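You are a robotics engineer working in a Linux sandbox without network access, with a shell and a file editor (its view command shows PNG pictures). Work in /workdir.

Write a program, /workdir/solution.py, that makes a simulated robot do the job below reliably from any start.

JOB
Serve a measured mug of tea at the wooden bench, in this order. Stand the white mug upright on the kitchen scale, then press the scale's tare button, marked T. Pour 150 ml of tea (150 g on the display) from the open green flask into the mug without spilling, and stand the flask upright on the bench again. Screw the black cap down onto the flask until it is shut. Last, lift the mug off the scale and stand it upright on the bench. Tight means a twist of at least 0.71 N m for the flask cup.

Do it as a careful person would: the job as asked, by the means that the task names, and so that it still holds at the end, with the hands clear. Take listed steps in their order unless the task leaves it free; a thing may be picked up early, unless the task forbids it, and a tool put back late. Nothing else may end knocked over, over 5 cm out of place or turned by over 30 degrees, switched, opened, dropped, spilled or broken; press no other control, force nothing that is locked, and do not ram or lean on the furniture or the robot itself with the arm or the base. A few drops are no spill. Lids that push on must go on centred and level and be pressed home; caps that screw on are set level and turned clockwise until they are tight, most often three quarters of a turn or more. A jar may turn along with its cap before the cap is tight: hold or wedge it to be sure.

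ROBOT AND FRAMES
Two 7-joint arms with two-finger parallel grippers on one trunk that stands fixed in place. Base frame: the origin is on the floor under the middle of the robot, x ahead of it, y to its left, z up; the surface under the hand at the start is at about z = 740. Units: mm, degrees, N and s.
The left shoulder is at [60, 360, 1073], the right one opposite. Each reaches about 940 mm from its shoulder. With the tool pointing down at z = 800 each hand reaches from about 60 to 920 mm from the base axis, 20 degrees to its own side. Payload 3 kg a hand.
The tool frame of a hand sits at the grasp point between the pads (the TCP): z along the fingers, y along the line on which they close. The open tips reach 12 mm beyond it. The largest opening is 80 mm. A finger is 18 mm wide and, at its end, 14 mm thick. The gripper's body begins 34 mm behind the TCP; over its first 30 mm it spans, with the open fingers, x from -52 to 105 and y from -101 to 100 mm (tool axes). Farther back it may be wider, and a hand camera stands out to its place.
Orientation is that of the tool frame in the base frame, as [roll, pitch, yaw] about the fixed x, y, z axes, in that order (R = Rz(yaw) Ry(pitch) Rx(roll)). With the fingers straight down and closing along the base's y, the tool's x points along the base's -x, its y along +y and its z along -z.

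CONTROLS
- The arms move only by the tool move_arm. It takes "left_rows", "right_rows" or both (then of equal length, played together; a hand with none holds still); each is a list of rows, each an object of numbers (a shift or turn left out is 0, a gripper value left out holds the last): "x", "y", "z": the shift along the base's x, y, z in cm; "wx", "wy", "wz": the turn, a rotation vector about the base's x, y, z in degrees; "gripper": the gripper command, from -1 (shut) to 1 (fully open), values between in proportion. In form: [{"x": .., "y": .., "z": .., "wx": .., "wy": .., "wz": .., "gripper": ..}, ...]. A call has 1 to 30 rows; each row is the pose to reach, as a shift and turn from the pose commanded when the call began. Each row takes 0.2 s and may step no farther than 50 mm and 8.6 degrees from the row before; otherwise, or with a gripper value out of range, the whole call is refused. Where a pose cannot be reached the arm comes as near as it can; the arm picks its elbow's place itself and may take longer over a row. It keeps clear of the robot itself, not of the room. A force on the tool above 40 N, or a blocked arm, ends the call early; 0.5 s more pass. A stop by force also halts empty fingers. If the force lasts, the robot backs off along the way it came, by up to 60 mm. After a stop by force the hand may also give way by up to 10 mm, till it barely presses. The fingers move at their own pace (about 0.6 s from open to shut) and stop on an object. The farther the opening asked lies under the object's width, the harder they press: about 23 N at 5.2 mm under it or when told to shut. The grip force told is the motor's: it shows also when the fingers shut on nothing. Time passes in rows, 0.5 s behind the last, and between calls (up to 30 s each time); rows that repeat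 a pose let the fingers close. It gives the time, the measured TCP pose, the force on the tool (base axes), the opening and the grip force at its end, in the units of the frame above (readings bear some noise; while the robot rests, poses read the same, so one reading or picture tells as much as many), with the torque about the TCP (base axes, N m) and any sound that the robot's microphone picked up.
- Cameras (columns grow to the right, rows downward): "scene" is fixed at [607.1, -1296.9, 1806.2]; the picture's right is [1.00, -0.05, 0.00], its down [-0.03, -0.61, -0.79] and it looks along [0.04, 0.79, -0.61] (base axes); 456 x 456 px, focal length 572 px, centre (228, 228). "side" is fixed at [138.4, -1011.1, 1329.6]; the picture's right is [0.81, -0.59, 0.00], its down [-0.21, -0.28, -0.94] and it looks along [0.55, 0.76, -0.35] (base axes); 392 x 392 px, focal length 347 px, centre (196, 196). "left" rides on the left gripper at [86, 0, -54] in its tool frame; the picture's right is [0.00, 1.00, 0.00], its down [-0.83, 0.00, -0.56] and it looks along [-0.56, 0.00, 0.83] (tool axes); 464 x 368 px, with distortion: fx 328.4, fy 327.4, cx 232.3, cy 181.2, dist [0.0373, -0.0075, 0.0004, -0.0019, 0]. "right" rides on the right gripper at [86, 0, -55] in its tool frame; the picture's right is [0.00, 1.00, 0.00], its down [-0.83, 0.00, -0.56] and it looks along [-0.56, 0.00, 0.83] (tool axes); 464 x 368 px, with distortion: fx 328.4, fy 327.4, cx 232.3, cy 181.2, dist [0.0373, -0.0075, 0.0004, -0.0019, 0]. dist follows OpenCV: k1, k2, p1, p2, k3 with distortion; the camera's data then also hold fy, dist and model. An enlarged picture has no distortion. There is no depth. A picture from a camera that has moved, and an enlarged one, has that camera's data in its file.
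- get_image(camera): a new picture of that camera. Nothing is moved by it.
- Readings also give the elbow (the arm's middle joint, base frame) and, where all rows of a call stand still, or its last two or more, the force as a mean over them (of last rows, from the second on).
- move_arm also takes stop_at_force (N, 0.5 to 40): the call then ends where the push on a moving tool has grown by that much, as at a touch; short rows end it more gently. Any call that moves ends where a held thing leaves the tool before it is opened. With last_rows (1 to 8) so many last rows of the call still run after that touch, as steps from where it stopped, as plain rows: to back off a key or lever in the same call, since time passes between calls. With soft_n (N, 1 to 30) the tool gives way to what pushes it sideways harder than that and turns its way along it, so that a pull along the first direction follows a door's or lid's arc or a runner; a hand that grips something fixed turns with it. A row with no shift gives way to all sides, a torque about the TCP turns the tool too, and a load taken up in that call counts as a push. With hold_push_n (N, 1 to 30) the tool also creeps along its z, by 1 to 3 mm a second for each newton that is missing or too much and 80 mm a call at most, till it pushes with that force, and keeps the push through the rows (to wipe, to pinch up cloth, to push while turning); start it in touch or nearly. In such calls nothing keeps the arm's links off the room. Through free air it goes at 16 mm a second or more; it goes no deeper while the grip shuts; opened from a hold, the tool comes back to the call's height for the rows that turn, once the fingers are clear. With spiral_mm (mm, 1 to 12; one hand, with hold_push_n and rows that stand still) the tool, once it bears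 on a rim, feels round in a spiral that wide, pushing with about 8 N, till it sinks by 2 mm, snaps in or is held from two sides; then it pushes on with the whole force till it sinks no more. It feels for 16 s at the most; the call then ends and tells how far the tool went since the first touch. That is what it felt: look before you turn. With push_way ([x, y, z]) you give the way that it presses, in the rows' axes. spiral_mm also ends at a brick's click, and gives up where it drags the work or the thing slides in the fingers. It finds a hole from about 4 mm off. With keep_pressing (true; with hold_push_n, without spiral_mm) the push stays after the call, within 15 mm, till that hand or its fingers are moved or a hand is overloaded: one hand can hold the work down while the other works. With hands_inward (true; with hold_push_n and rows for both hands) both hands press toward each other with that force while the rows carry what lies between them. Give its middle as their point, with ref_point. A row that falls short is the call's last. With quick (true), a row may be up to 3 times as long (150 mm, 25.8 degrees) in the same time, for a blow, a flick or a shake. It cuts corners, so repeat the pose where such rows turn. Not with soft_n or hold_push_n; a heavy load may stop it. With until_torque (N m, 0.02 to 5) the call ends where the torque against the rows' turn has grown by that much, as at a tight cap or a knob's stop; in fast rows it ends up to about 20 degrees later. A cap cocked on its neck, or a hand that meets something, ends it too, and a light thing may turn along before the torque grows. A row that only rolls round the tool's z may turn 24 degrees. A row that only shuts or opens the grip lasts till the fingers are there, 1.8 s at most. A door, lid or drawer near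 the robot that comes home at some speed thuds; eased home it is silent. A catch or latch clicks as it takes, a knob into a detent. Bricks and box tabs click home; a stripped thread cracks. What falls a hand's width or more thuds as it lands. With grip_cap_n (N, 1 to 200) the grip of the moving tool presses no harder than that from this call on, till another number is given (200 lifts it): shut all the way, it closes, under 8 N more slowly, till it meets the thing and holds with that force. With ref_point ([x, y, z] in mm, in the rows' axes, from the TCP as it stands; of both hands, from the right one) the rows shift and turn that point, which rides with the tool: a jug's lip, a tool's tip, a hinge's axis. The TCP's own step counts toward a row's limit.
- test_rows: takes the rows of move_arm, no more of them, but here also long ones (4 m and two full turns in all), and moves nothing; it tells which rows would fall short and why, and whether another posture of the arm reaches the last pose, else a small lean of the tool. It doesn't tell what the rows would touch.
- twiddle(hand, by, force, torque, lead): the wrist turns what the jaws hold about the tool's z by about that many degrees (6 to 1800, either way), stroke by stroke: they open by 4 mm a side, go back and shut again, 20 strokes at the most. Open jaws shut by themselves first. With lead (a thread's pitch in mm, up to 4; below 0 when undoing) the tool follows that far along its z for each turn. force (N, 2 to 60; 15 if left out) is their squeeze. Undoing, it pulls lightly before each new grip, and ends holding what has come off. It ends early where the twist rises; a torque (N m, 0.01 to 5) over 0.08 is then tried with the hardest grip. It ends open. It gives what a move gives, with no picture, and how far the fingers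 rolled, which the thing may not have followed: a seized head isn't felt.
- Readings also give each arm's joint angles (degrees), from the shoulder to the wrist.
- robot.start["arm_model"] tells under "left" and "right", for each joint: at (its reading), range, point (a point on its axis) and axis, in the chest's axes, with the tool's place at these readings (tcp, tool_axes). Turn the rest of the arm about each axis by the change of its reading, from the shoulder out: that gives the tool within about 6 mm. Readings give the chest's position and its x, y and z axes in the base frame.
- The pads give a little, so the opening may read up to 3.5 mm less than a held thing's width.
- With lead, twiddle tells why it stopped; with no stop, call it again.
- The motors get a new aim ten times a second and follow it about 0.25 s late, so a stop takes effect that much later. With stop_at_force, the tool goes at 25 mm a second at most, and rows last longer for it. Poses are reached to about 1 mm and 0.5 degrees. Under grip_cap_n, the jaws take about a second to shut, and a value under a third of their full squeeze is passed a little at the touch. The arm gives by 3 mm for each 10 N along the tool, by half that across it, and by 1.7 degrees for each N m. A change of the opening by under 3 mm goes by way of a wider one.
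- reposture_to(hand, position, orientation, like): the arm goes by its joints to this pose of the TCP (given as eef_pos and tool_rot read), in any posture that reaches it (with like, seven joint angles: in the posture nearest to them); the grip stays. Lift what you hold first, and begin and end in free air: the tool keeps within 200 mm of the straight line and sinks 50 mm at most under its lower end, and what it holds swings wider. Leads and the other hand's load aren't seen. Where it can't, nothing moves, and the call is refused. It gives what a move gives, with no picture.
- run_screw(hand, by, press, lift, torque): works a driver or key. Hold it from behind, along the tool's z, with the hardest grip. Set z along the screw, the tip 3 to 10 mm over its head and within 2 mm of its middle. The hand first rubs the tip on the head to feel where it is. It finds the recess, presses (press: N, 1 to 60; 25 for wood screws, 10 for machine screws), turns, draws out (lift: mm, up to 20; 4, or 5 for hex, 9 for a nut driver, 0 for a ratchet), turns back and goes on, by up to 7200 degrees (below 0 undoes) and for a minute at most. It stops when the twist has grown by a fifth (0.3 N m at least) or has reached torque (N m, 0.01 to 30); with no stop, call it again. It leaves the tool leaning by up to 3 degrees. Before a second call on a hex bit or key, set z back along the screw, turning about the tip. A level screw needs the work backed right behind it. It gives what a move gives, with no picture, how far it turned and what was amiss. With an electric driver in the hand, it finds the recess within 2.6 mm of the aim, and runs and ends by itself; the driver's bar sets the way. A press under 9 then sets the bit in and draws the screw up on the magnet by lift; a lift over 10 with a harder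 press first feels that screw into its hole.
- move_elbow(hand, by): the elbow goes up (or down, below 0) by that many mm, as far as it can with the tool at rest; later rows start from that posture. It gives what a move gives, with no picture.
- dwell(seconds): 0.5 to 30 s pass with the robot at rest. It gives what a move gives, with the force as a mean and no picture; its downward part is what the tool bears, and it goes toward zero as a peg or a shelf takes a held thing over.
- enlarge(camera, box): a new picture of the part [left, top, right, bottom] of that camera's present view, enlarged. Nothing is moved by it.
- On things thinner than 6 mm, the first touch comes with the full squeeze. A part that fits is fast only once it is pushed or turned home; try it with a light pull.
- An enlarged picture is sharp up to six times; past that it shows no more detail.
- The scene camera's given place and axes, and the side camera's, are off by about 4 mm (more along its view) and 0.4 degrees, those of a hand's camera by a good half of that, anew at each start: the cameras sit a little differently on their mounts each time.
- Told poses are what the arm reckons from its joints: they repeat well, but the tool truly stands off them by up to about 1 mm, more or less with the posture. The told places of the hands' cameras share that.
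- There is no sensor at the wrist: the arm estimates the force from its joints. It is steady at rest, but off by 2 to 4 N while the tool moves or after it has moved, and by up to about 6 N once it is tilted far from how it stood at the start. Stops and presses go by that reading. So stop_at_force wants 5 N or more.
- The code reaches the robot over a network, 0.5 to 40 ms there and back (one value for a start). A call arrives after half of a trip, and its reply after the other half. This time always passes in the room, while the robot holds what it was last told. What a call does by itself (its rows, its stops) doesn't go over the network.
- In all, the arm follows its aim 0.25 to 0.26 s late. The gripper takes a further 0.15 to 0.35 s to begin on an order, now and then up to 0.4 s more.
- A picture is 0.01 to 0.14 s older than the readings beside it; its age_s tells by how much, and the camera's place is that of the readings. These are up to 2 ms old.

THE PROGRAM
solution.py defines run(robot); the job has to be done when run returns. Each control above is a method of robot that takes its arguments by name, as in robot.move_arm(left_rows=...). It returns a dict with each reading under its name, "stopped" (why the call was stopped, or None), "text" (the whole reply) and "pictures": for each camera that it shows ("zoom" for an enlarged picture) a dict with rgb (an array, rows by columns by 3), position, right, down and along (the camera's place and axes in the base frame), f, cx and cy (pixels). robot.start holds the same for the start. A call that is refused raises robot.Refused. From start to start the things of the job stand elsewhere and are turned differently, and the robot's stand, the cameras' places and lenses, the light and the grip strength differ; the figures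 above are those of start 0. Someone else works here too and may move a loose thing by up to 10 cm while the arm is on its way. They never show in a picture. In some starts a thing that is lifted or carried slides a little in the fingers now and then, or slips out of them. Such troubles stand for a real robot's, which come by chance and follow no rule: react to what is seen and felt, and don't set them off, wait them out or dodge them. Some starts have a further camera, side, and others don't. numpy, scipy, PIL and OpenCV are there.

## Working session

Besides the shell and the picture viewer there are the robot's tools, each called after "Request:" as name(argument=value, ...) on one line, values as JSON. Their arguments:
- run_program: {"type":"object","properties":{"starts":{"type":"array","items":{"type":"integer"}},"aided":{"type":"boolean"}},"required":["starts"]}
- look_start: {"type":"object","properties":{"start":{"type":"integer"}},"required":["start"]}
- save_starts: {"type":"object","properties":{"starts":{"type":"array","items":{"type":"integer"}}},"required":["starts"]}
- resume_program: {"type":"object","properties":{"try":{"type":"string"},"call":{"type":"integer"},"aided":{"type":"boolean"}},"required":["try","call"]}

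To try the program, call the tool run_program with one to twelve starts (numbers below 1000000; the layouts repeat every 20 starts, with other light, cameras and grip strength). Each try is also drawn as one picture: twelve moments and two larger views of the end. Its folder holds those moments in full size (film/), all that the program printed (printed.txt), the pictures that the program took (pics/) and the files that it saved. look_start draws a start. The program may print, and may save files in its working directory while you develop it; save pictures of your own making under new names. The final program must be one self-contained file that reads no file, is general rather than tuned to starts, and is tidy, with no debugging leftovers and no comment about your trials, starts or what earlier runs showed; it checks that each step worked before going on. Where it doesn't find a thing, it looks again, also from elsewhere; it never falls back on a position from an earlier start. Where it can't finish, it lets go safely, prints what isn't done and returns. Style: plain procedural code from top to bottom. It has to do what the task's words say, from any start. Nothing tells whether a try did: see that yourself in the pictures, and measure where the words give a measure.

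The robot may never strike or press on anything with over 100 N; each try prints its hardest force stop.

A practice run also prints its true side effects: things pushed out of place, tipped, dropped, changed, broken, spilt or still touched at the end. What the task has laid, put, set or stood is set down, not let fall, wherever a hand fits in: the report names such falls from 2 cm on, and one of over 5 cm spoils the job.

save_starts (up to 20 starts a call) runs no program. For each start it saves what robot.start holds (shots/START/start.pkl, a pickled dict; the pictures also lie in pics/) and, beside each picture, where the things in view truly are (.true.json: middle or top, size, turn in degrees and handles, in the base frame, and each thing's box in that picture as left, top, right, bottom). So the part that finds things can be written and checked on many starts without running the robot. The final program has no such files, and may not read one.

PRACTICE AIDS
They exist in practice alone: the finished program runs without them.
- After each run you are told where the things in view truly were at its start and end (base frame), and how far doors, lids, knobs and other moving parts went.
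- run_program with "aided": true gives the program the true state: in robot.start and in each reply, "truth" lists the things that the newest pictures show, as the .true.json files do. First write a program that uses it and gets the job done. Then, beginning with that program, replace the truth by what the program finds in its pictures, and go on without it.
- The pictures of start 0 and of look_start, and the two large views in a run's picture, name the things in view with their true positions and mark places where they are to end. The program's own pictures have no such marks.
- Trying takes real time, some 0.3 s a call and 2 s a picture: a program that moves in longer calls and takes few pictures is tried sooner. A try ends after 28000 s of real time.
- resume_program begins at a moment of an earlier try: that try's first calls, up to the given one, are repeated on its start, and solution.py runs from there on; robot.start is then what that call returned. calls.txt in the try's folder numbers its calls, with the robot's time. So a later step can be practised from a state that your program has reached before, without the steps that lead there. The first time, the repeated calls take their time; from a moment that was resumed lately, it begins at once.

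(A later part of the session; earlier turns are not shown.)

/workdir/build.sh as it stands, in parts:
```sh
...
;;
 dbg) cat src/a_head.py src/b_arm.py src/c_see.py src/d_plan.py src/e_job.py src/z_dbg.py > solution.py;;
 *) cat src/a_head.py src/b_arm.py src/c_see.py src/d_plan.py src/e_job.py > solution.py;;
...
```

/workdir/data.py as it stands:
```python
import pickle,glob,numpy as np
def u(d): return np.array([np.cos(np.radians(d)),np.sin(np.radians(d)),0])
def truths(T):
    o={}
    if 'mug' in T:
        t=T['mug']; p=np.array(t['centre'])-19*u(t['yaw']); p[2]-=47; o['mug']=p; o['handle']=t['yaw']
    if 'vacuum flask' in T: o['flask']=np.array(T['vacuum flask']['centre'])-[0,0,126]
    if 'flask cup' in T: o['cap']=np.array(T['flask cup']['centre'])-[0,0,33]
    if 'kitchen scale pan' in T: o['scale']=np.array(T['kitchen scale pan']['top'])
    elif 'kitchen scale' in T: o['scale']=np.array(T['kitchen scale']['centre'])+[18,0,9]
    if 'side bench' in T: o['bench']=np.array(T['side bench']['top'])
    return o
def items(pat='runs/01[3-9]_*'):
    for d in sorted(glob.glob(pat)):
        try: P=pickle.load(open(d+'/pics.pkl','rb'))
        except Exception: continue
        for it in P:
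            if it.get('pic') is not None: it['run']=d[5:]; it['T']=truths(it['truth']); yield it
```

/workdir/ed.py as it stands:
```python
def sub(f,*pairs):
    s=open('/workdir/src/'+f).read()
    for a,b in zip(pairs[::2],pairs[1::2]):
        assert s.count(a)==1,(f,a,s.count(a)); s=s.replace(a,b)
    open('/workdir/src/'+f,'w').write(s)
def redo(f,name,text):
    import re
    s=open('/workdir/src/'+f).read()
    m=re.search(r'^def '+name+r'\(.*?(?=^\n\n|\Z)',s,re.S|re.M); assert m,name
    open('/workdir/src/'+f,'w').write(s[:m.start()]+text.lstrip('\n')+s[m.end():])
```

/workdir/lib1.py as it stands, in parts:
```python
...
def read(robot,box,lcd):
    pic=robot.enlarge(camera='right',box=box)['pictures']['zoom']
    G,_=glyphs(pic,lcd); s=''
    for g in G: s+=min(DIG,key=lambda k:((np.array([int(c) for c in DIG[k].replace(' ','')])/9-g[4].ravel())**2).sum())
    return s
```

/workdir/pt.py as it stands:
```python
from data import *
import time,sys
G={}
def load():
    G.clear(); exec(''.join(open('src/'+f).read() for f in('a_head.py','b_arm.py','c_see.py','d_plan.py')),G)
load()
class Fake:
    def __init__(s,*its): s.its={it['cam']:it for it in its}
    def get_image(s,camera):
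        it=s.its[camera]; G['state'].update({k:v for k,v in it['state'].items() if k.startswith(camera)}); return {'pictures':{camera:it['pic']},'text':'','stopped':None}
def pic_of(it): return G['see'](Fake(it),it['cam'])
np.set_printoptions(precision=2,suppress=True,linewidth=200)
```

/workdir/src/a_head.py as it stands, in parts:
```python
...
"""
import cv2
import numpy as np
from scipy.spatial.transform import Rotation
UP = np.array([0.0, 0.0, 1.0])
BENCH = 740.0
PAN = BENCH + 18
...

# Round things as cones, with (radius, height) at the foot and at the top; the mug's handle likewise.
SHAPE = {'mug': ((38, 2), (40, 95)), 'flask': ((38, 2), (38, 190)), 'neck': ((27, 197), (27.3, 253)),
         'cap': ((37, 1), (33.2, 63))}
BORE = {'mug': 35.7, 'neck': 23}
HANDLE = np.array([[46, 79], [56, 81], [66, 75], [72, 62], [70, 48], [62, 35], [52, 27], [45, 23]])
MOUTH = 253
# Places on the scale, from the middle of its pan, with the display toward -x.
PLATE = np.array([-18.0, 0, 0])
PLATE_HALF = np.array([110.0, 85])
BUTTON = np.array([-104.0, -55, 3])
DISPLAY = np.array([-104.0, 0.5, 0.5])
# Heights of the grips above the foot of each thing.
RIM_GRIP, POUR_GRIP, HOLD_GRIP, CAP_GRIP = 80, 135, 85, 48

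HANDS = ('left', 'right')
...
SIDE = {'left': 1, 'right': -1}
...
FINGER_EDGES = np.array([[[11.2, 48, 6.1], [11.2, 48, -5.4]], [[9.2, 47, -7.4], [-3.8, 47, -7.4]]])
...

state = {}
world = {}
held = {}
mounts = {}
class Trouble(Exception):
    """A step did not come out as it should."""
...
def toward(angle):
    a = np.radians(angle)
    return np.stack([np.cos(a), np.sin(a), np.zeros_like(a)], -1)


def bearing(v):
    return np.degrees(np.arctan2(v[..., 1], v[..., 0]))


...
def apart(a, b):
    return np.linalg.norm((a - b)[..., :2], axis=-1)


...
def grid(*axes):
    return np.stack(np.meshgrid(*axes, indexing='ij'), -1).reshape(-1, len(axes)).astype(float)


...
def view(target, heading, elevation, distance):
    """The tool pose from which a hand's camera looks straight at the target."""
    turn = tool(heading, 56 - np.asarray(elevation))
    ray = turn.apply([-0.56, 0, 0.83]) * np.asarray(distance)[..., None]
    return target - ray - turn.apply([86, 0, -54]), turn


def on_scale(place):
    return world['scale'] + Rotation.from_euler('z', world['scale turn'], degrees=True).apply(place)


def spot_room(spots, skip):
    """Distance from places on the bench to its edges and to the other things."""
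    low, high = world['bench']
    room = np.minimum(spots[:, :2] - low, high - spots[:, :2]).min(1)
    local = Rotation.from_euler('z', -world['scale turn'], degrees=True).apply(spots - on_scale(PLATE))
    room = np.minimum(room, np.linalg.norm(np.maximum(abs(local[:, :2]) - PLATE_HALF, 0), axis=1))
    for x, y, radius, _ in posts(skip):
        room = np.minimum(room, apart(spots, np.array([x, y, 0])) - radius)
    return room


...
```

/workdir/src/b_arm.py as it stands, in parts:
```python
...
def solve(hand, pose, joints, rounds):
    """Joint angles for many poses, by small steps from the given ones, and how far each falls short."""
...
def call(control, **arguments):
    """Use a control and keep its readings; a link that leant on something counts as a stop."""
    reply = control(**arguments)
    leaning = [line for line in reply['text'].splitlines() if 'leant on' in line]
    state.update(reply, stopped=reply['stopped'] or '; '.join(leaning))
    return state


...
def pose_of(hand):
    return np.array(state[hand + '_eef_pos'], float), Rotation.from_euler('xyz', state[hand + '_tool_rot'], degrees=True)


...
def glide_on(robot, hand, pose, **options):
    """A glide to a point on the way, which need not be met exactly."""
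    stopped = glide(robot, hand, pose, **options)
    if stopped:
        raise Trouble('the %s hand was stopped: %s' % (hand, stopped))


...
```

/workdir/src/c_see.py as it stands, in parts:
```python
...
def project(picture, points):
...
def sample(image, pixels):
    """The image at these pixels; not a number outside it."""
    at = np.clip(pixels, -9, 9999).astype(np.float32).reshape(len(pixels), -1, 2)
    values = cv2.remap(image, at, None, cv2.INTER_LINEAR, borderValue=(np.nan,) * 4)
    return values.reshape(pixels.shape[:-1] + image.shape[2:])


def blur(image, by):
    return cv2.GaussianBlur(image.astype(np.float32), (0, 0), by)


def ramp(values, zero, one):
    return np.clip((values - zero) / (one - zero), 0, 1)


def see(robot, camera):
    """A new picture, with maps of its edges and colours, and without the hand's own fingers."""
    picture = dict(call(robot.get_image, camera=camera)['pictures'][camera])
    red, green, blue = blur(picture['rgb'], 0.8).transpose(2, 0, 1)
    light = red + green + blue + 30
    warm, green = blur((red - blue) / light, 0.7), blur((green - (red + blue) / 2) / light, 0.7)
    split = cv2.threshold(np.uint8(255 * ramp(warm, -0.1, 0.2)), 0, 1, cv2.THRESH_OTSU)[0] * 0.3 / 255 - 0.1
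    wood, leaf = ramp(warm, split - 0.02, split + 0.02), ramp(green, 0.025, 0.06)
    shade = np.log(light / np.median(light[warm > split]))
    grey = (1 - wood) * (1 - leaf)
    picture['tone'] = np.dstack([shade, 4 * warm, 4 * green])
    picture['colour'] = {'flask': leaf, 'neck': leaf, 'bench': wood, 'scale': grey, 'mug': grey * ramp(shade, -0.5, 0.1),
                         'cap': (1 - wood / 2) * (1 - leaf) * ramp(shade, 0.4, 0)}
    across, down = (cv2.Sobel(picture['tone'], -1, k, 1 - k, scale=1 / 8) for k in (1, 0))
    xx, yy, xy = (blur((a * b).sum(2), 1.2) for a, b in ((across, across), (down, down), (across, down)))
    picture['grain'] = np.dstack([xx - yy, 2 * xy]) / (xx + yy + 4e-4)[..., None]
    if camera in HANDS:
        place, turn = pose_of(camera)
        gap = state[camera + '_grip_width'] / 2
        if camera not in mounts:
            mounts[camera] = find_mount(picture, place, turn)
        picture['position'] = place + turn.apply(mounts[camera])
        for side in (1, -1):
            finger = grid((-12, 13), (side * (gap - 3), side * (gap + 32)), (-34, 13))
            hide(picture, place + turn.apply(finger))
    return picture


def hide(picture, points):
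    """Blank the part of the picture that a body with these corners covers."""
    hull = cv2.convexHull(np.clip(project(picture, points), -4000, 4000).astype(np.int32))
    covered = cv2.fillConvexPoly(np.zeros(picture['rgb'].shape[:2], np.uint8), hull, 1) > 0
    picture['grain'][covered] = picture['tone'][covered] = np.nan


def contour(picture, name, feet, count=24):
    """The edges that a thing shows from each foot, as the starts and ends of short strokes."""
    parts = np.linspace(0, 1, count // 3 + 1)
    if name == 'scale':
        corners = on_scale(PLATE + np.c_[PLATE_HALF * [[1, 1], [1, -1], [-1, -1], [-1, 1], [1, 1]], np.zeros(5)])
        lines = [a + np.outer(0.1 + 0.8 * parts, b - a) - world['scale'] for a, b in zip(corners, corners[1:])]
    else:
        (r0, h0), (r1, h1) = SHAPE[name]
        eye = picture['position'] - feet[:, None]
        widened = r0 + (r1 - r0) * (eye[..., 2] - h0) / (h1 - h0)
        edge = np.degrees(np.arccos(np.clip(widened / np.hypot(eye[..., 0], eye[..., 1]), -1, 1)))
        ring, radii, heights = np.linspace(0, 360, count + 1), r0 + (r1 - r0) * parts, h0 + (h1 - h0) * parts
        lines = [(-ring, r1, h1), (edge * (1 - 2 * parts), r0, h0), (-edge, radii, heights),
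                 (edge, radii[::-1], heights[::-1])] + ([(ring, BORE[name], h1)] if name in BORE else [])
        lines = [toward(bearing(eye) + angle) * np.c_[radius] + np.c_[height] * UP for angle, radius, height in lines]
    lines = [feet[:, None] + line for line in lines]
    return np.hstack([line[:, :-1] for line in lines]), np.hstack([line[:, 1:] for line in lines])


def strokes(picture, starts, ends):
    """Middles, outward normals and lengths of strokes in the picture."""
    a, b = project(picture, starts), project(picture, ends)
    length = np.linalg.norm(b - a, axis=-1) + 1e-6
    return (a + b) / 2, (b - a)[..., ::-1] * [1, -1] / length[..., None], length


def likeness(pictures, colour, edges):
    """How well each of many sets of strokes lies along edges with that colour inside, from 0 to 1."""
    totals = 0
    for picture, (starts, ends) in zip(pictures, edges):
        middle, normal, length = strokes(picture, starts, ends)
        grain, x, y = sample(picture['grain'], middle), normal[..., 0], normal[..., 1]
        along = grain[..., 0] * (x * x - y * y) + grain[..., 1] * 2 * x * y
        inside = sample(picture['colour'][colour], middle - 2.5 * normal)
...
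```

```bash
cd /workdir && python - <<'P'
from ed import *
sub('a_head.py',"((37, 1), (33.2, 63))","((37.3, 1), (34, 61))",
"HANDLE = np.array([[46, 79], [56, 81], [66, 75], [72, 62], [70, 48], [62, 35], [52, 27], [45, 23]])\n",
"HANDLE = np.array([[46, 0, 79], [56, 0, 81], [66, 0, 75], [72, 0, 62], [70, 0, 48], [62, 0, 35], [50, 0, 25]])\n",
"; the mug's handle likewise.",".",
"state = {}\n",'''# The least likeness at which a thing counts as found.
SURE = {'flask': 0.25, 'neck': 0.3, 'scale': 0.55, 'mug': 0.45, 'cap': 0.38}
# The display's signs, as nine rows of six shades of ink.
SIGNS = {'0': '168861 594494 770077 860068 860068 860068 770077 495494 158851',
         '1': '148710 678810 417810 007810 007810 007810 007810 227822 888888',
         '2': '168861 694496 440078 000286 002882 038720 287100 794333 888888',
         '3': '168861 684596 330087 002484 008961 001387 430068 784487 278872',
         '4': '001870 006980 028680 064580 371580 741581 898998 222682 000481',
         '5': '588884 682221 670100 787861 785596 110078 320078 783496 278861',
         '6': '048861 395495 671011 864651 886596 870078 780068 495386 158862',
         '7': '899988 333387 000482 001860 005820 018600 039400 059200 068100',
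         '8': '168861 683395 770186 484483 278871 771187 860078 782286 268862',
         '9': '168851 684495 870077 870078 695598 167568 120077 684594 178850',
         'g': '278657 682288 860068 860058 871078 497678 034258 462176 168762'}

state = {}
''')
s=open('src/a_head.py').read()
s=s.replace('''def on_scale(place):
    return world['scale'] + Rotation.from_euler('z', world['scale turn'], degrees=True).apply(place)
''','''def turned(points, angle):
    return points @ Rotation.from_euler('z', angle, degrees=True).as_matrix().T


def on_scale(place):
    return world['scale'] + turned(place, world['scale turn'])


def off_scale(spots):
    """Level distance from places to the scale's plate."""
    local = turned(spots - on_scale(PLATE), -world['scale turn'])
    return np.linalg.norm(np.maximum(abs(local[:, :2]) - PLATE_HALF, 0), axis=1)
''').replace('''    room = np.minimum(spots[:, :2] - low, high - spots[:, :2]).min(1)
    local = Rotation.from_euler('z', -world['scale turn'], degrees=True).apply(spots - on_scale(PLATE))
    room = np.minimum(room, np.linalg.norm(np.maximum(abs(local[:, :2]) - PLATE_HALF, 0), axis=1))
''','''    room = np.minimum(np.minimum(spots[:, :2] - low, high - spots[:, :2]).min(1), off_scale(spots))
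''')
open('src/a_head.py','w').write(s)
redo('b_arm.py','lookout','''
def lookout(hand, shift=(0, 0)):
    ahead = np.clip(world['bench'][1][0] - 330, 560, 680) if 'bench' in world else 680
    return view(np.array([ahead + shift[0], 230 * SIDE[hand] - 30 + shift[1], BENCH]), 0, 72, 590)
''')
s=open('src/c_see.py').read()
s=s[:s.index('def hide(')]+'''def hide(picture, points):
    """Blank the part of the picture that a body with these corners covers."""
    hull = cv2.convexHull(np.clip(project(picture, points), -4000, 4000).astype(np.int32))
    covered = cv2.fillConvexPoly(np.zeros(picture['rgb'].shape[:2], np.uint8), hull, 1) > 0
    picture['grain'][covered] = picture['tone'][covered] = np.nan


def contour(picture, name, feet, turn, count=24):
    """The edges that a thing shows from each foot, as the starts and ends of short strokes."""
    parts = np.linspace(0, 1, count // 3 + 1)
    if name == 'handle':
        lines = [turned(HANDLE, turn)]
    elif name == 'scale':
        corners = turned(PLATE + np.c_[PLATE_HALF * [[1, 1], [1, -1], [-1, -1], [-1, 1], [1, 1]], np.zeros(5)], turn)
        lines = [a + np.outer(0.1 + 0.8 * parts, b - a) for a, b in zip(corners, corners[1:])]
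    else:
        (r0, h0), (r1, h1) = SHAPE[name]
        eye = picture['position'] - feet[:, None]
        widened = r0 + (r1 - r0) * (eye[..., 2] - h0) / (h1 - h0)
        edge = np.degrees(np.arccos(np.clip(widened / np.hypot(eye[..., 0], eye[..., 1] + 1e-6), -1, 1)))
        ring, radii, heights = np.linspace(0, 360, count + 1), r0 + (r1 - r0) * parts, h0 + (h1 - h0) * parts
        lines = [(-ring, r1, h1), (edge * (1 - 2 * parts), r0, h0), (-edge, radii, heights),
                 (edge, radii[::-1], heights[::-1])] + ([(ring, BORE[name], h1)] if name in BORE else [])
        lines = [toward(bearing(eye) + angle) * np.c_[radius] + np.c_[height] * UP for angle, radius, height in lines]
    lines = [feet[:, None] + line for line in lines]
    return np.hstack([line[:, :-1] for line in lines]), np.hstack([line[:, 1:] for line in lines])


def strokes(picture, starts, ends):
    """Middles, outward normals and lengths of strokes in the picture."""
    a, b = project(picture, starts), project(picture, ends)
    length = np.linalg.norm(b - a, axis=-1) + 1e-6
    return (a + b) / 2, (b - a)[..., ::-1] * [1, -1] / length[..., None], length


def likeness(pictures, name, feet, turn):
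    """How well the thing's contour from each foot lies along edges with its colour inside, from 0 to 1."""
    totals = 0
    for picture in pictures:
        middle, normal, length = strokes(picture, *contour(picture, name, feet, turn))
        grain, x, y = sample(picture['grain'], middle), normal[..., 0], normal[..., 1]
        along = grain[..., 0] * (x * x - y * y) + grain[..., 1] * 2 * x * y
        inside = sample(picture['colour'][name], middle - 2.5 * normal * (name != 'handle'))
        if name == 'flask':
            inside -= 0.7 * sample(picture['colour'][name], middle + 3.5 * normal)
        length = np.minimum(length, 30)
        weight = length * np.isfinite(along + inside) / length.sum(1, keepdims=True)
        totals = totals + np.nansum([weight * along, weight * inside, weight], axis=2)
    along, inside, _ = totals / (np.maximum(totals[2], 0.45) + 0.05)
    return (0.15 + 0.85 * along) * inside


def search(pictures, name, feet, turns=(0,)):
    """The best likeness among the feet and turns, with its foot and turn."""
    scores = np.array([likeness(pictures, name, feet, turn) for turn in turns])
    return scores.max(), feet[scores.max(0).argmax()], turns[scores.max(1).argmax()]


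def snap(picture, starts, ends, ways, reach):
    """The shift along the given ways that lays the strokes on the edges within so many pixels."""
    middle, normal, length = strokes(picture, starts, ends)
    offsets = np.arange(-reach, reach + 0.1, 0.25)
    line = middle[:, None] + normal[:, None] * offsets[:, None]
    step = np.linalg.norm(sample(picture['tone'], line + normal[:, None])
                          - sample(picture['tone'], line - normal[:, None]), axis=-1)
    seen = length * np.isfinite(step).all(1)
    step = np.nan_to_num(step) * (1 - 0.4 * (offsets / reach) ** 2)
    found, trust = offsets[step.argmax(1)], seen * ramp(step.max(1), 0.015, 0.1)
    effect = np.stack([((strokes(picture, starts + way, ends + way)[0] - middle) * normal).sum(1) for way in ways], 1)
    weight = trust
    for spread in (reach, reach / 2, 1.5, 1, 1):
        steps = np.linalg.solve(effect.T @ (effect * weight[:, None]) + np.eye(len(ways)), effect.T @ (weight * found))
        weight = trust / (1 + ((found - effect @ steps) / spread) ** 2) ** 2
    return steps @ ways


def find_mount(picture, place, turn):
    """The true place of a hand's camera in the tool frame, from where the open fingers appear."""
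    lines = [place + turn.apply(np.linspace(a, b, 16)[::s] * [1, s, 1]) for a, b in FINGER_EDGES for s in (1, -1)]
    starts, ends = np.vstack([line[:-1] for line in lines]), np.vstack([line[1:] for line in lines])
    shifts = grid(*[range(-7, 8)] * 3)[:, None]
    middle, normal, _ = strokes(picture, starts + shifts, ends + shifts)
    step = sample(picture['tone'], middle + 1.5 * normal) - sample(picture['tone'], middle - 1.5 * normal)
    shift = shifts[np.nansum(np.sqrt(np.maximum(step[..., 0], 0)), 1).argmax(), 0]
    for reach in (4, 2.5):
        shift = shift + snap(picture, starts + shift, ends + shift, np.eye(3), reach)
    return turn.inv().apply(picture['position'] - shift - place)


def look_down(robot, shift):
    for hand in HANDS:
        if np.linalg.norm(pose_of(hand)[0] - lookout(hand, shift)[0]) > 25:
            glide_on(robot, hand, lookout(hand, shift))
    return [see(robot, hand) for hand in HANDS]


def find_bench(pictures):
    xs, ys = np.arange(200, 1200, 5), np.arange(-800, 800, 5)
    wood = np.any([sample(p['colour']['bench'], project(p, grid(xs, ys, [BENCH]))) > 0.5 for p in pictures], 0)
    wood = wood.reshape(len(xs), len(ys))
    xs, ys = xs[wood.sum(1) > 60], ys[wood.sum(0) > 30]
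    if len(xs) > 40 and len(ys) > 80:
        world['bench'] = np.array([xs[0], ys[0]]), np.array([xs[-1], ys[-1]])


def find(pictures, name):
    """Search the whole bench for a thing and note its place. Returns whether it is there."""
    low, high = world['bench']
    feet = grid(range(low[0] - 30, high[0], 6), range(low[1], high[1], 6), [PAN if name == 'scale' else BENCH])
    if name in ('mug', 'cap'):
        feet[off_scale(feet) == 0, 2] = PAN
    score, foot, turn = search(pictures, name, feet, range(-21, 22, 7) if name == 'scale' else [0])
    if score < SURE[name]:
        return False
    if name == 'scale':
        world['scale turn'] = turn
    if name == 'mug' and ('mug' not in world or apart(foot, world['mug']) > 12):
        world['handle'] = search(pictures, 'handle', foot[None], range(0, 360, 5))[2]
    world[name] = foot
    return True


def survey(robot, *names):
    """Find the things from above, or all of them if none is named; for a missing one, look from elsewhere too."""
    missing, pictures = list(names or ('flask', 'scale', 'mug', 'cap')), []
    for shift in ((0, 0), (-90, 140), (60, -140), (-90, -140), (60, 140)):
        pictures += look_down(robot, shift)
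        if 'bench' not in world:
            find_bench(pictures)
        for name, height in (('flask', 265), ('scale', 0), ('mug', 95), ('cap', 0)):
            if name in missing:
                if 'bench' not in world or not find(pictures, name):
                    break
                missing.remove(name)
            for picture in pictures if height else ():
                ring = world[name] + 42 * toward(np.arange(0, 360, 30))
                hide(picture, np.vstack([ring, ring + height * UP]))
        if not missing:
            return
    raise Trouble('the %s cannot be found' % missing[0])


def measure(picture, name, feet, ways):
    """The exact foot of a thing that stands near one of the feet."""
    turn = world['scale turn']
    score, foot, _ = search([picture], name, feet, [turn])
    if name == 'scale':
        _, foot, turn = search([picture], name, foot + grid(*[range(-6, 7, 2)] * 2, [0]), turn + np.arange(-5, 6))
        world['scale turn'] = turn
    for reach in (6, 3, 3):
        starts, ends = contour(picture, name, foot[None], turn, 72)
        foot = foot + snap(picture, starts[0], ends[0], ways, reach)
    score = max(score, likeness([picture], name, foot[None], turn)[0])
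    if 'LOG' in globals(): LOG(name, foot, score)
    if score < SURE[name]:
        raise Trouble('the %s is not to be seen where it should be' % name)
    return foot


def confirm(picture, name):
    """Measure a standing thing from near by; if it has been moved, the step has to begin anew."""
    thing = 'flask' if name == 'neck' else name
    foot = measure(picture, name, world[thing] + grid(*[range(-104, 105, 2)] * 2, [0]), np.eye(3)[:2])
    if apart(foot, world[thing]) > 16:
        raise Trouble('the %s has moved by %.0f mm' % (thing, apart(foot, world[thing])))
    world[thing] = foot


def is_on_pan():
    return apart(world['mug'], world['scale']) < 34


def read_display(robot):
    """The grams on the display, or None if it shows anything else."""
    zoom = call(robot.enlarge, camera='right', box=world['display box'])['pictures']['zoom']
    place, turn = pose_of('right')
    flat = on_scale(DISPLAY + grid(np.arange(20, -20, -0.25), np.arange(38, -38, -0.25), [0])).reshape(160, 304, 3)
    flat = np.nan_to_num(sample(blur(zoom['rgb'], 0.7), project(dict(zoom, position=place + turn.apply(mounts['right'])), flat)))
    x, y = cv2.minMaxLoc(cv2.blur(2 * flat[..., 1] - flat[..., 0] - flat[..., 2], (244, 98))[49:-49, 122:-122])[3]
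    window = flat[y + 3:y + 94, x + 6:x + 238].mean(2)
    ink = 1 - window / np.maximum(cv2.blur(cv2.morphologyEx(window, cv2.MORPH_CLOSE, np.ones((25, 25))), (15, 15)), 1)
    ink = ramp(ink, 0, max(np.percentile(ink, 97), 0.1))
    text = ''
    for x, y, width, height, area in sorted(cv2.connectedComponentsWithStats(np.uint8(ink > 0.55))[2][1:].tolist()):
        if area > 80 and height < 20:
            text += '-'
        elif area > 80:
            for part in np.array_split(ink[y:y + height, x:x + width], max(round(width / height / 0.8), 1), axis=1):
                shades = 9 * cv2.resize(part, (6, 9), interpolation=cv2.INTER_AREA).ravel()
                miss, sign = min((np.std(shades - [int(c) for c in rows if c != ' ']), sign) for sign, rows in SIGNS.items())
                if 'MISS' in globals(): MISS.append(miss)
                text += sign if miss < 2.2 else '?'
    return int(text[:-1]) if re.fullmatch(r'-?\\d+g', text) else None
'''
s=s.replace("""    picture['colour'] = {'flask': leaf, 'neck': leaf, 'bench': wood, 'scale': grey, 'mug': grey * ramp(shade, -0.5, 0.1),
                         'cap': (1 - wood / 2) * (1 - leaf) * ramp(shade, 0.4, 0)}""","""    white, black = grey * ramp(shade, -0.5, 0.1), (1 - wood / 2) * (1 - leaf) * ramp(shade, 0.4, 0)
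    picture['colour'] = dict(bench=wood, flask=leaf, neck=leaf, scale=grey, mug=white, handle=white, cap=black)""")
open('src/c_see.py','w').write(s)
sub('a_head.py','import cv2\n','import re\n\nimport cv2\n')
P
cat > t1.py <<'P'
from pt import *
L=[it for it in items(sys.argv[1] if len(sys.argv)>1 else 'runs/013_*') if it['kind']=='get_image' and 'survey' in it['where'] and it['cam']!='scene']
W=G['world']; run=None; srch=G['search']; S={}
def spy(p,n,feet,turns=(0,)):
    sc=np.array([G['likeness'](p,n,feet,t) for t in turns]); k=sc.max(0).argmax(); far=G['apart'](feet,feet[k])>(120 if n=='scale' else 50)
    t=np.array(turns)[sc.max(1).argmax()]
    S[n]=(sc.max(),sc.max(0)[far].max() if far.any() else sc[abs(G['wrap'](np.array(turns)-t))>35].max(),feet[k],t); return sc.max(),feet[k],t
G['search']=spy
for a,b in zip(L[::2],L[1::2]):
    if a['run']!=run: run=a['run']; G['mounts'].clear()
    W.clear(); S.clear(); t0=time.time(); T={**a['world'],**a['T'],**b['T']}
    G['look_down']=lambda r,s:[pic_of(a),pic_of(b)] if s==(0,0) else 1/0
    try: G['survey'](None); line=''
    except ZeroDivisionError: line='MISS '
    line+=a['run'][-2:]+' '+a['where'][:6]
    if a['where'].startswith('first'): line+=' bench %s %s'%(W['bench'][0]-T['bench'][:2]+[280,580],W['bench'][1]-T['bench'][:2]-[280,580])
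    for n,(s,s2,f,t) in S.items():
        line+=' | %s %.2f (%.2f) e=%.0f'%(n,s,s2,G['wrap'](t-T[n]) if n=='handle' else G['apart'](f,T[n]) if n in T else -1)+(' t%d'%t if n=='scale' and t else '')
    print(line,'%.0fs'%(time.time()-t0),flush=True)
P
python t1.py
```

```text
Traceback (most recent call last):
  File "/workdir/t1.py", line 13, in <module>
    try: G['survey'](None); line=''
         ~~~~~~~~~~~^^^^^^
  File "<string>", line 537, in survey
  File "<string>", line 507, in find_bench
  File "<string>", line 369, in sample
cv2.error: OpenCV(4.12.0) /io/opencv/modules/imgproc/src/imgwarp.cpp:1713: error: (-215:Assertion failed) dst.cols < SHRT_MAX && dst.rows < SHRT_MAX && src.cols < SHRT_MAX && src.rows < SHRT_MAX in function 'remap'
```

```bash
cd /workdir && python - <<'P'
from ed import *
redo('c_see.py','sample','''
def sample(image, pixels):
    """The image at these pixels; not a number outside it."""
    at = np.resize(np.clip(pixels, -9, 9999).astype(np.float32), (pixels.size // 1000 + 1, 500, 2))
    values = cv2.remap(image, at, None, cv2.INTER_LINEAR, borderValue=(np.nan,) * 4)
    return np.resize(values, pixels.shape[:-1] + image.shape[2:])
''')
P
python t1.py
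```

```text
21 first_ bench [-20. -15.] [20. 20.] | flask 0.57 (0.09) e=2 | scale 0.90 (0.23) e=3 | mug 0.77 (0.36) e=1 | handle 0.72 (0.00) e=5 | cap 0.61 (0.22) e=-1 6s
21 pour/s | flask 0.58 (0.09) e=2 | scale 0.85 (0.22) e=3 | mug 0.51 (0.39) e=6 | handle 0.62 (0.33) e=0 | cap 0.61 (0.31) e=5 6s
21 close_ | flask 0.56 (0.06) e=4 | scale 0.87 (0.23) e=3 | mug 0.54 (0.51) e=63 | handle 0.45 (0.37) e=-60 | cap 0.61 (0.30) e=5 6s
MISS 21 mug_on | flask 0.35 (0.04) e=7 | scale 0.87 (0.23) e=3 | mug 0.53 (0.52) e=63 | handle 0.44 (0.35) e=-60 | cap 0.31 (0.25) e=334 6s
22 first_ bench [-15. -15.] [20. 20.] | flask 0.53 (0.03) e=5 | scale 0.91 (0.23) e=1 | mug 0.75 (0.38) e=4 | handle 0.72 (0.02) e=1 | cap 0.59 (0.28) e=-1 6s
22 survey | flask 0.51 (0.03) e=5 | scale 0.91 (0.23) e=1 | mug 0.79 (0.37) e=3 | handle 0.68 (0.05) e=-2 | cap 0.60 (0.29) e=5 6s
22 pour/s | flask 0.52 (0.03) e=5 | scale 0.89 (0.31) e=1 | mug 0.79 (0.40) e=4 | handle 0.30 (0.16) e=9 | cap 0.60 (0.29) e=5 9s
22 close_ | flask 0.52 (0.05) e=6 | scale 0.86 (0.28) e=1 | mug 0.75 (0.38) e=4 | handle 0.24 (0.22) e=9 | cap 0.59 (0.29) e=5 6s
MISS 22 mug_on | flask 0.37 (0.04) e=6 | scale 0.86 (0.27) e=1 | mug 0.75 (0.38) e=4 | handle 0.21 (0.16) e=-146 | cap 0.29 (0.26) e=494 9s
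23 first_ bench [-20. -20.] [20. 15.] | flask 0.63 (0.10) e=1 | scale 0.90 (0.25) e=2 | mug 0.74 (0.32) e=4 | handle 0.83 (0.06) e=-3 | cap 0.66 (0.26) e=-1 5s
23 pour/s | flask 0.63 (0.10) e=1 | scale 0.76 (0.25) e=2 | mug 0.70 (0.38) e=6 | handle 0.69 (0.42) e=-97 | cap 0.65 (0.32) e=0 5s
23 close_ | flask 0.55 (0.08) e=2 | scale 0.79 (0.25) e=2 | mug 0.70 (0.37) e=6 | handle 0.62 (0.46) e=-92 | cap 0.65 (0.32) e=0 9s
MISS 23 mug_on | flask 0.47 (0.07) e=1 | scale 0.80 (0.25) e=2 | mug 0.70 (0.39) e=6 | handle 0.65 (0.49) e=-92 | cap 0.32 (0.27) e=374 6s
24 first_ bench [-20. -15.] [20. 20.] | flask 0.72 (0.25) e=12 | scale 0.93 (0.26) e=4 | mug 0.74 (0.30) e=5 | handle 0.81 (0.00) e=-3 | cap 0.61 (0.21) e=-1 7s
24 pour/s | flask 0.72 (0.25) e=12 | scale 0.85 (0.26) e=4 | mug 0.73 (0.30) e=5 | handle 0.59 (0.35) e=1 | cap 0.60 (0.33) e=5 7s
24 close_ | flask 0.51 (0.05) e=4 | scale 0.84 (0.26) e=5 | mug 0.69 (0.32) e=6 | handle 0.69 (0.34) e=1 | cap 0.60 (0.33) e=5 5s
MISS 24 mug_on | flask 0.35 (0.04) e=1 | scale 0.84 (0.24) e=5 | mug 0.68 (0.31) e=6 | handle 0.72 (0.38) e=1 | cap 0.33 (0.27) e=352 6s
25 first_ bench [-20. -15.] [20. 15.] | flask 0.65 (0.04) e=2 | scale 0.90 (0.26) e=2 | mug 0.78 (0.34) e=5 | handle 0.65 (0.00) e=3 | cap 0.62 (0.29) e=-1 6s
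26 first_ bench [125.   5.] [20. 20.] | flask 0.59 (0.11) e=3 | scale 0.92 (0.19) e=3 | mug 0.79 (0.31) e=4 | handle 0.82 (0.03) e=-8 | cap 0.62 (0.21) e=-1 4s
27 first_ bench [-15. -15.] [15. 10.] | flask 0.47 (0.03) e=3 | scale 0.93 (0.20) e=1 | mug 0.79 (0.28) e=3 | handle 0.65 (-0.00) e=0 | cap 0.59 (0.23) e=-1 6s
27 pour/s | flask 0.47 (0.03) e=3 | scale 0.87 (0.19) e=1 | mug 0.79 (0.31) e=4 | handle 0.66 (0.13) e=7 | cap 0.58 (0.35) e=1 6s
27 close_ | flask 0.45 (0.03) e=3 | scale 0.87 (0.18) e=1 | mug 0.77 (0.33) e=4 | handle 0.65 (0.10) e=7 | cap 0.57 (0.40) e=1 6s
MISS 27 mug_on | flask 0.22 (0.03) e=5 1s
28 first_ bench [-15. -15.] [20. 20.] | flask 0.55 (0.22) e=5 | scale 0.93 (0.27) e=4 | mug 0.82 (0.30) e=5 | handle 0.04 (0.04) e=-166 | cap 0.60 (0.23) e=-1 5s
28 pour/s | flask 0.57 (0.22) e=5 | scale 0.89 (0.27) e=4 | mug 0.74 (0.29) e=3 | handle 0.29 (0.25) e=-145 | cap 0.60 (0.33) e=5 6s
28 close_ | flask 0.50 (0.03) e=3 | scale 0.88 (0.26) e=4 | mug 0.72 (0.30) e=3 | handle 0.24 (0.22) e=-80 | cap 0.60 (0.35) e=5 6s
MISS 28 mug_on | flask 0.36 (0.03) e=7 | scale 0.89 (0.22) e=4 | mug 0.71 (0.31) e=3 | handle 0.25 (0.23) e=-45 | cap 0.36 (0.32) e=301 7s
```

```bash
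cd /workdir
python - <<'P'
from ed import *
sub('a_head.py',"SURE = {'flask': 0.25, 'neck': 0.3, 'scale': 0.55, 'mug': 0.45, 'cap': 0.38}","SURE = {'flask': 0.28, 'neck': 0.4, 'scale': 0.6, 'mug': 0.6, 'cap': 0.46}",
"found.\nSURE","found from above; from near by, somewhat less will do.\nSURE")
sub('c_see.py',"""    return (0.15 + 0.85 * along) * inside
""","""    return (0.15 + 0.85 * along) * inside + (name == 'handle') * 0.3 * np.maximum(1 - totals[2], 0)
""","np.array([xs[0], ys[0]]), np.array([xs[-1], ys[-1]])","np.array([xs[0], ys[0]]) + 15, np.array([xs[-1], ys[-1]]) - 15",
"""        world['handle'] = search(pictures, 'handle', foot[None], range(0, 360, 5))[2]
""","""        find_handle(pictures, foot)
""",
"""def find(pictures, name):""","""def find_handle(pictures, foot):
    hide_round(pictures, foot, 95)
    world['handle'] = search(pictures, 'handle', foot[None], range(0, 360, 5))[2]


def find(pictures, name):""",
"""def contour(""","""def hide_round(pictures, foot, height):
    ring = foot + 42 * toward(np.arange(0, 360, 30))
    for picture in pictures:
        hide(picture, np.vstack([ring, ring + height * UP]))


def contour(""",
"""            for picture in pictures if height else ():
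                ring = world[name] + 42 * toward(np.arange(0, 360, 30))
                hide(picture, np.vstack([ring, ring + height * UP]))
""","""            if height:
                hide_round(pictures, world[name], height)
""","    if score < SURE[name]:\n        raise","    if score < 0.75 * SURE[name]:\n        raise")
P
python t1.py | grep -E "first|pour" | cut -d'|' -f1,5
cat > t4.py <<'P'
from pt import *
import collections
W=G['world']; out=collections.defaultdict(list); run=None; k=0
rng=np.random.default_rng(0); last={}
G['LOG']=lambda n,f,s: last.update(f=f,s=s)
for it in items(sys.argv[1] if len(sys.argv)>1 else 'runs/013_*'):
    if it['kind']!='get_image' or it['cam']=='scene': continue
    if it['run']!=run: run=it['run']; G['mounts'].clear(); k=0
    if it['cam'] not in G['mounts']: pic_of(it)
    w=it['where']
    if not w.endswith('confirm'): continue
    n='mug' if 'carry_mug' in w or w=='pour/confirm' else 'scale' if 'tare' in w else 'flask' if 'flask/confirm' in w and w!='close_flask/confirm' else None
    if n is None: n=('neck','cap')[k%2]; k+=1
    for n in [n]+['scale']*(w=='pour/confirm'):
        th='flask' if n=='neck' else n
        W.update(it['world']); p=pic_of(it); T=it['T'][th]
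        W[th]=T+np.r_[rng.uniform(-8,8,2),0]
        try: G['confirm'](p,n)
        except G['Trouble'] as e: print(run,w,e)
        e=last['f']-T; u_=G['toward'](G['bearing'](T-p['position'])); v=np.cross([0,0,1],u_)
        feet=T+G['grid'](*[range(-120,121,3)]*2,[0]); feet=feet[G['apart'](feet,T)>30]
        s2=G['search']([p],n,feet)[0]; h=0
        if n=='mug': G['find_handle']([p],W['mug']); h=G['wrap'](W['handle']-it['T']['handle'])
        if abs(h)>15: print(run,w,'handle err',h,'true rel. to view',G['wrap'](it['T']['handle']-G['bearing'](u_)))
        out[w,n].append([e@u_,e@v,last['s'],s2,h,W['scale turn']])
for k,v in out.items(): v=np.array(v); print(k,len(v),'sd',v.std(0)[:2],'\n  min',v.min(0),'max',v.max(0))
P
python t4.py
```

```text
21 first_ bench [-5.  0.] [5. 5.] | handle 0.65 (0.21) e=0 
MISS 21 pour/s 
22 first_ bench [0. 0.] [5. 5.] | handle 0.77 (0.21) e=-4 
22 pour/s | handle 0.55 (0.23) e=-11 
23 first_ bench [-5. -5.] [5. 0.] | handle 0.82 (0.30) e=-3 
23 pour/s | handle 0.45 (0.45) e=8 
24 first_ bench [-5.  0.] [5. 5.] | handle 0.87 (0.15) e=2 
24 pour/s | handle 0.61 (0.49) e=6 
25 first_ bench [-5.  0.] [5. 0.] | handle 0.74 (0.08) e=3 
26 first_ bench [140.  20.] [5. 5.] | handle 0.87 (0.08) e=-3 
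27 first_ bench [0. 0.] [ 0. -5.] | handle 0.78 (0.00) e=5 
27 pour/s | handle 0.54 (0.26) e=7 
28 first_ bench [0. 0.] [5. 5.] | handle 0.51 (0.20) e=-1 
28 pour/s | handle 0.43 (0.34) e=-5 
013_start23 mug_on_bench/carry_mug/confirm handle err -112.0 true rel. to view -91.31568483009079
013_start28 pour/confirm handle err -170.0 true rel. to view -41.88142043590656
('mug_on_scale/carry_mug/confirm', 'mug') 13 sd [0.6  1.09] 
  min [-1.32 -1.91  0.65  0.12 -8.    0.  ] max [ 0.94  1.8   0.78  0.33 13.    0.  ]
('tare/confirm', 'scale') 6 sd [0.63 0.92] 
  min [-2.23  0.4   0.77  0.4   0.    1.  ] max [-0.26  3.33  0.81  0.52  0.    2.  ]
('pour/grip_flask/confirm', 'flask') 12 sd [0.57 0.32] 
  min [-0.88 -0.59  0.3   0.15  0.    0.  ] max [0.77 0.51 0.49 0.2  0.   0.  ]
('pour/confirm', 'mug') 6 sd [0.89 1.28] 
  min [   0.45   -1.84    0.69    0.26 -170.      0.  ] max [3.08 1.68 0.74 0.3  7.   0.  ]
('pour/confirm', 'scale') 6 sd [0.61 1.18] 
  min [-2.05 -0.62  0.76  0.39  0.    0.  ] max [-0.46  3.11  0.8   0.51  0.    2.  ]
('pour/stand_flask/confirm', 'flask') 6 sd [0.36 0.26] 
  min [-0.51 -0.47  0.36  0.16  0.    0.  ] max [0.51 0.28 0.44 0.2  0.   0.  ]
('close_flask/grip_flask/confirm', 'flask') 12 sd [0.55 0.32] 
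  min [-0.82 -0.03  0.49  0.25  0.    0.  ] max [1.11 0.96 0.6  0.36 0.   0.  ]
('close_flask/confirm', 'neck') 6 sd [0.5  0.39] 
  min [-0.82 -0.08  0.49  0.12  0.    0.  ] max [0.49 1.08 0.54 0.19 0.   0.  ]
('close_flask/confirm', 'cap') 6 sd [0.63 0.43] 
  min [-1.43 -0.22  0.66  0.2   0.    0.  ] max [0.5  1.06 0.73 0.21 0.   0.  ]
('mug_on_bench/carry_mug/confirm', 'mug') 12 sd [0.6  1.12] 
  min [  -0.92   -2.09    0.7     0.14 -112.      0.  ] max [1.06 1.29 0.78 0.37 7.   0.  ]
```

```bash
cd /workdir && grep -h -E "PRINT (TW|TQ|POURED)" runs/013_*/log.txt runs/010*/log.txt | cut -c1-170; grep -E "screw_on" runs/013_start23/log.txt | cut -c1-230 | head -12; ls runs/013_start23; python - <<'P'
import pickle,glob
for d in sorted(glob.glob('/workdir/runs/013_*')):
    P=pickle.load(open(d+'/pics.pkl','rb'))
    for it in P:
        if it['where']=='close_flask' and it['cam']=='left' and it['held']: f=it['state']['left_finger_force'],it['state']['right_finger_force']
    print(d[-2:],f, [ {k:v for k,v in it['truth'].get('flask cup',{}).items() if k not in('box','name','size')} for it in P if it['where']=='close_flask'][-2:-1])
P
```

```text
PRINT POURED 145 82.63685162248636
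PRINT POURED 152 83.7469077664161
PRINT TW the twist at the wrist rose to the torque asked for 186.0
PRINT TQ -0.05 [0.31, 0.49, 0.76, 0.7200000000000001, 0.92]
PRINT POURED 147 82.7922717554873
PRINT TW the twist at the wrist rose to the torque asked for 181.0
PRINT TQ 0.05 [0.25, 0.5199999999999999, 0.41000000000000003, 0.49000000000000005, 0.63, 0.98]
PRINT POURED 146 83.39597482543508
PRINT POURED 152 83.98810388226833
PRINT TW the twist at the wrist rose to the torque asked for 205.0
PRINT TQ 0.08 [0.29, 0.68, 1.0499999999999998]
PRINT POURED 146 82.71776393579151
PRINT POURED 159 84.17974868455401
PRINT TW the twist at the wrist rose to the torque asked for 205.0
PRINT TQ -0.18 [0.27, 0.72, 0.8200000000000001, 1.3]
PRINT POURED 146 83.08505300568572
PRINT POURED 153 84.0164692349799
PRINT TW the twist at the wrist rose to the torque asked for 191.0
PRINT TQ -0.03 [0.26, 0.49, 0.76, 1.07]
PRINT POURED 146 83.3585524610015
PRINT POURED 158 84.31161057304112
PRINT TW the twist at the wrist rose to the torque asked for 205.0
PRINT TQ -0.16 [0.21000000000000002, 0.47, 0.8300000000000001, 0.76, 0.78, 0.88]
PRINT TW the twist at the wrist rose to the torque asked for 1.0
PRINT TQ -0.13 [0.27, 0.5, 0.83, 1.1400000000000001]
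PRINT POURED 146 83.8018759715053
PRINT POURED 161 84.00867315256423
PRINT TW the twist at the wrist rose to the torque asked for 204.0
PRINT TQ -0.07 [0.26, 0.47000000000000003, 0.72, 1.07]
211 182s close_flask/screw_on l p=600,39,991 F=-2,-1,0 w=71.8 q=21,18,10,106,-4,55,2 IN=0,0,15 tilt=0 [stopped: stopped in row 21 (left hand): the force on the tool changed by as much as was asked; the commanded pose now lies on t
212 183s close_flask/screw_on l p=600,38,991 F=-3,1,10 w=71.8 q=21,18,10,106,-4,56,2 IN=-0,-1,15 tilt=0
213 185s close_flask/screw_on l p=601,39,990 F=-1,4,8 w=73.3 q=26,18,6,106,-2,56,38 IN=4,-0,14 tilt=0
214 189s close_flask/screw_on l p=598,37,989 F=-7,-3,9 w=73.3 q=7,20,27,106,-10,57,-113 IN=3,-0,14 tilt=1
215 215s close_flask/screw_on/tighten l p=599,40,988 F=-2,0,0 w=79.9 q=7,20,26,106,-10,56,-101 [stopped: the twist at the wrist rose to the torque asked for] [fingers rolled: 205.0] [strokes: 4]
216 217s close_flask/screw_on/tighten/grip l p=599,40,988 F=-1,2,-1 w=72.9 q=7,20,26,107,-10,56,-101
217 218s close_flask/screw_on/tighten l p=599,40,988 F=-1,2,-0 w=72.9 q=7,20,26,106,-10,56,-101
218 219s close_flask/screw_on/tighten l p=599,40,988 F=-1,-0,1 w=72.9 q=7,20,26,106,-10,56,-102
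219 220s close_flask/screw_on/tighten l p=599,40,988 F=-0,-2,-1 w=72.9 q=7,20,26,106,-10,56,-102
220 221s close_flask/screw_on/tighten/grip l p=599,40,988 F=-0,0,-1 w=79.9 q=7,20,26,106,-10,56,-104
calls.txt
film
film.png
log.txt
pics
pics.pkl
printed.txt
solution.py
21 (27.9, 28.1) [{'centre': [599.0, 82.0, 972.0], 'yaw': 82.0, 'tilt': 0, 'foot_top_z': [939.0, 1005.0]}]
22 (41.9, 42.0) [{'centre': [539.0, 81.0, 972.0], 'yaw': 93.0, 'tilt': 0, 'foot_top_z': [939.0, 1005.0]}]
23 (43.1, 42.5) [{'centre': [598.0, 39.0, 972.0], 'yaw': 87.0, 'tilt': 0, 'foot_top_z': [939.0, 1005.0]}]
24 (28.3, 27.7) [{'centre': [601.0, 80.0, 972.0], 'yaw': 73.0, 'tilt': 0, 'foot_top_z': [939.0, 1005.0]}]
25 (28.3, 27.7) []
26 (28.3, 27.7) []
27 (35.8, 35.5) [{'centre': [539.0, 159.0, 972.0], 'yaw': 85.0, 'tilt': 0, 'foot_top_z': [939.0, 1005.0]}]
28 (21.3, 21.1) [{'centre': [561.0, 80.0, 972.0], 'yaw': 64.0, 'tilt': 0, 'foot_top_z': [939.0, 1005.0]}]
```

```bash
cd /workdir && python - <<'P'
from ed import *
sub('c_see.py',"""        lines = [a + np.outer(0.1 + 0.8 * parts, b - a) for a, b in zip(corners, corners[1:])]
""","""        lines = [a + np.outer(0.1 + 0.8 * parts, b - a) for a, b in zip(corners, corners[1:])]
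""")
sub('c_see.py',"""    elif name == 'scale':
        corners = turned(PLATE + np.c_[PLATE_HALF * [[1, 1], [1, -1], [-1, -1], [-1, 1], [1, 1]], np.zeros(5)], turn)
        lines = [a + np.outer(0.1 + 0.8 * parts, b - a) for a, b in zip(corners, corners[1:])]
""","""    elif name in ('scale', 'panel'):
        middle, half = (PLATE, PLATE_HALF) if name == 'scale' else (DISPLAY, DISPLAY_HALF)
        corners = turned(middle + np.c_[half * [[1, 1], [1, -1], [-1, -1], [-1, 1], [1, 1]], np.zeros(5)], turn)
        lines = [a + np.outer(0.1 + 0.8 * parts, b - a) for a, b in zip(corners, corners[1:])]
        if name == 'panel':
            lines.append(turned(BUTTON + 9 * toward(np.linspace(0, 360, count)), turn))
""")
redo('c_see.py','measure','''
def measure(picture, name, feet, ways):
    """The exact foot of a thing that is near one of the feet."""
    score, foot, turn = search([picture], name, feet, [world['scale turn']])
    if name == 'scale':
        score, foot, turn = search([picture], name, foot + grid(*[range(-6, 7, 2)] * 2, [0]), turn + np.array([-3.5, 0, 3.5]))
        world['scale turn'] = turn
    for reach in (6, 3, 3):
        starts, ends = contour(picture, 'panel' if name == 'scale' else name, foot[None], turn, 72)
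        foot = foot + snap(picture, starts[0], ends[0], ways, reach)
    if max(score, likeness([picture], name, foot[None], turn)[0]) < 0.75 * SURE[name]:
        raise Trouble('the %s is not to be seen where it should be' % name)
    return foot
''')
redo('c_see.py','confirm','''
def confirm(picture, name):
    """Measure a standing thing from near by; if it has been moved, the step has to begin anew."""
    thing = 'flask' if name == 'neck' else name
    foot = measure(picture, name, world[thing] + grid(*[range(-104, 105, 2)] * 2, [0]), np.eye(3)[:2])
    if apart(foot, world[thing]) > 18:
        raise Trouble('the %s has moved by %.0f mm' % (thing, apart(foot, world[thing])))
    world[thing] = foot
''')
sub('c_see.py',"""    if name == 'mug' and ('mug' not in world or apart(foot, world['mug']) > 12):
""","""    if name == 'mug' and (foot[2] == BENCH or 'handle' not in world):
""","""                if 'MISS' in globals(): MISS.append(miss)
""","")
sub('a_head.py',"DISPLAY = np.array([-104.0, 0.5, 0.5])\n","DISPLAY = np.array([-104.0, 0.5, 0.5])\nDISPLAY_HALF = np.array([12.2, 30.5])\n")
P
python - <<'P'
s=open('/workdir/t4.py').read()
s=s.replace("G['LOG']=lambda n,f,s: last.update(f=f,s=s)","""_m=G['measure']
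def spy(p,n,feet,ways):
    f=_m(p,n,feet,ways); last.update(f=f,s=G['likeness']([p],n,f[None],W['scale turn'])[0]); return f
G['measure']=spy""")
open('/workdir/t4.py','w').write(s)
P
python t4.py | grep -A1 "'scale'"
cat > t10.py <<'P'
from pt import *
import re
src=open('src/c_see.py').read().replace("text += sign if","MISS.append(miss); text += sign if"); exec(src,G); G['MISS']=M=[]
run=None; out=[]
for it in items(sys.argv[1] if len(sys.argv)>1 else 'runs/013_*'):
    if it['run']!=run: run=it['run']; G['mounts'].clear(); out.append('\n'+run)
    if it['kind']=='get_image':
        if it['cam']=='right' and 'right' not in G['mounts']: pic_of(it)
        continue
    class R:
        def enlarge(**k): return {'pictures':{'zoom':it['pic']},'text':'','stopped':None}
    G['world'].update(it['world']); G['world']['display box']=0; G['state'].update(it['state']); out.append(G['read_display'](R))
print(*out); print(np.percentile(M,[50,90,99,100]))
P
python t10.py
```

```text
('tare/confirm', 'scale') 6 sd [0.33 1.02] 
  min [-0.86 -1.17  0.75  0.4   0.    0.  ] max [0.13 1.8  0.79 0.52 0.   0.  ]
--
('pour/confirm', 'scale') 6 sd [0.49 0.98] 
  min [-0.66 -1.62  0.75  0.39  0.    0.  ] max [0.8  1.4  0.79 0.51 0.   0.  ]

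013_start21 300 0 0 0 0 0 0 0 0 0 13 47 63 73 84 96 112 122 128 133 134 138 146 145 145 149 152 
013_start22 147 
013_start23 0 0 0 0 0 0 0 0 9 38 54 63 74 86 102 114 123 130 134 136 138 139 145 146 147 152 
013_start24 0 146 159 
013_start25 
013_start26 
013_start27 300 146 153 
013_start28 0 0 0 0 0 0 0 0 23 39 48 65 76 94 104 118 128 135 137 138 139 143 148 146 146 148 158
[0.39 0.51 0.61 0.72]
```

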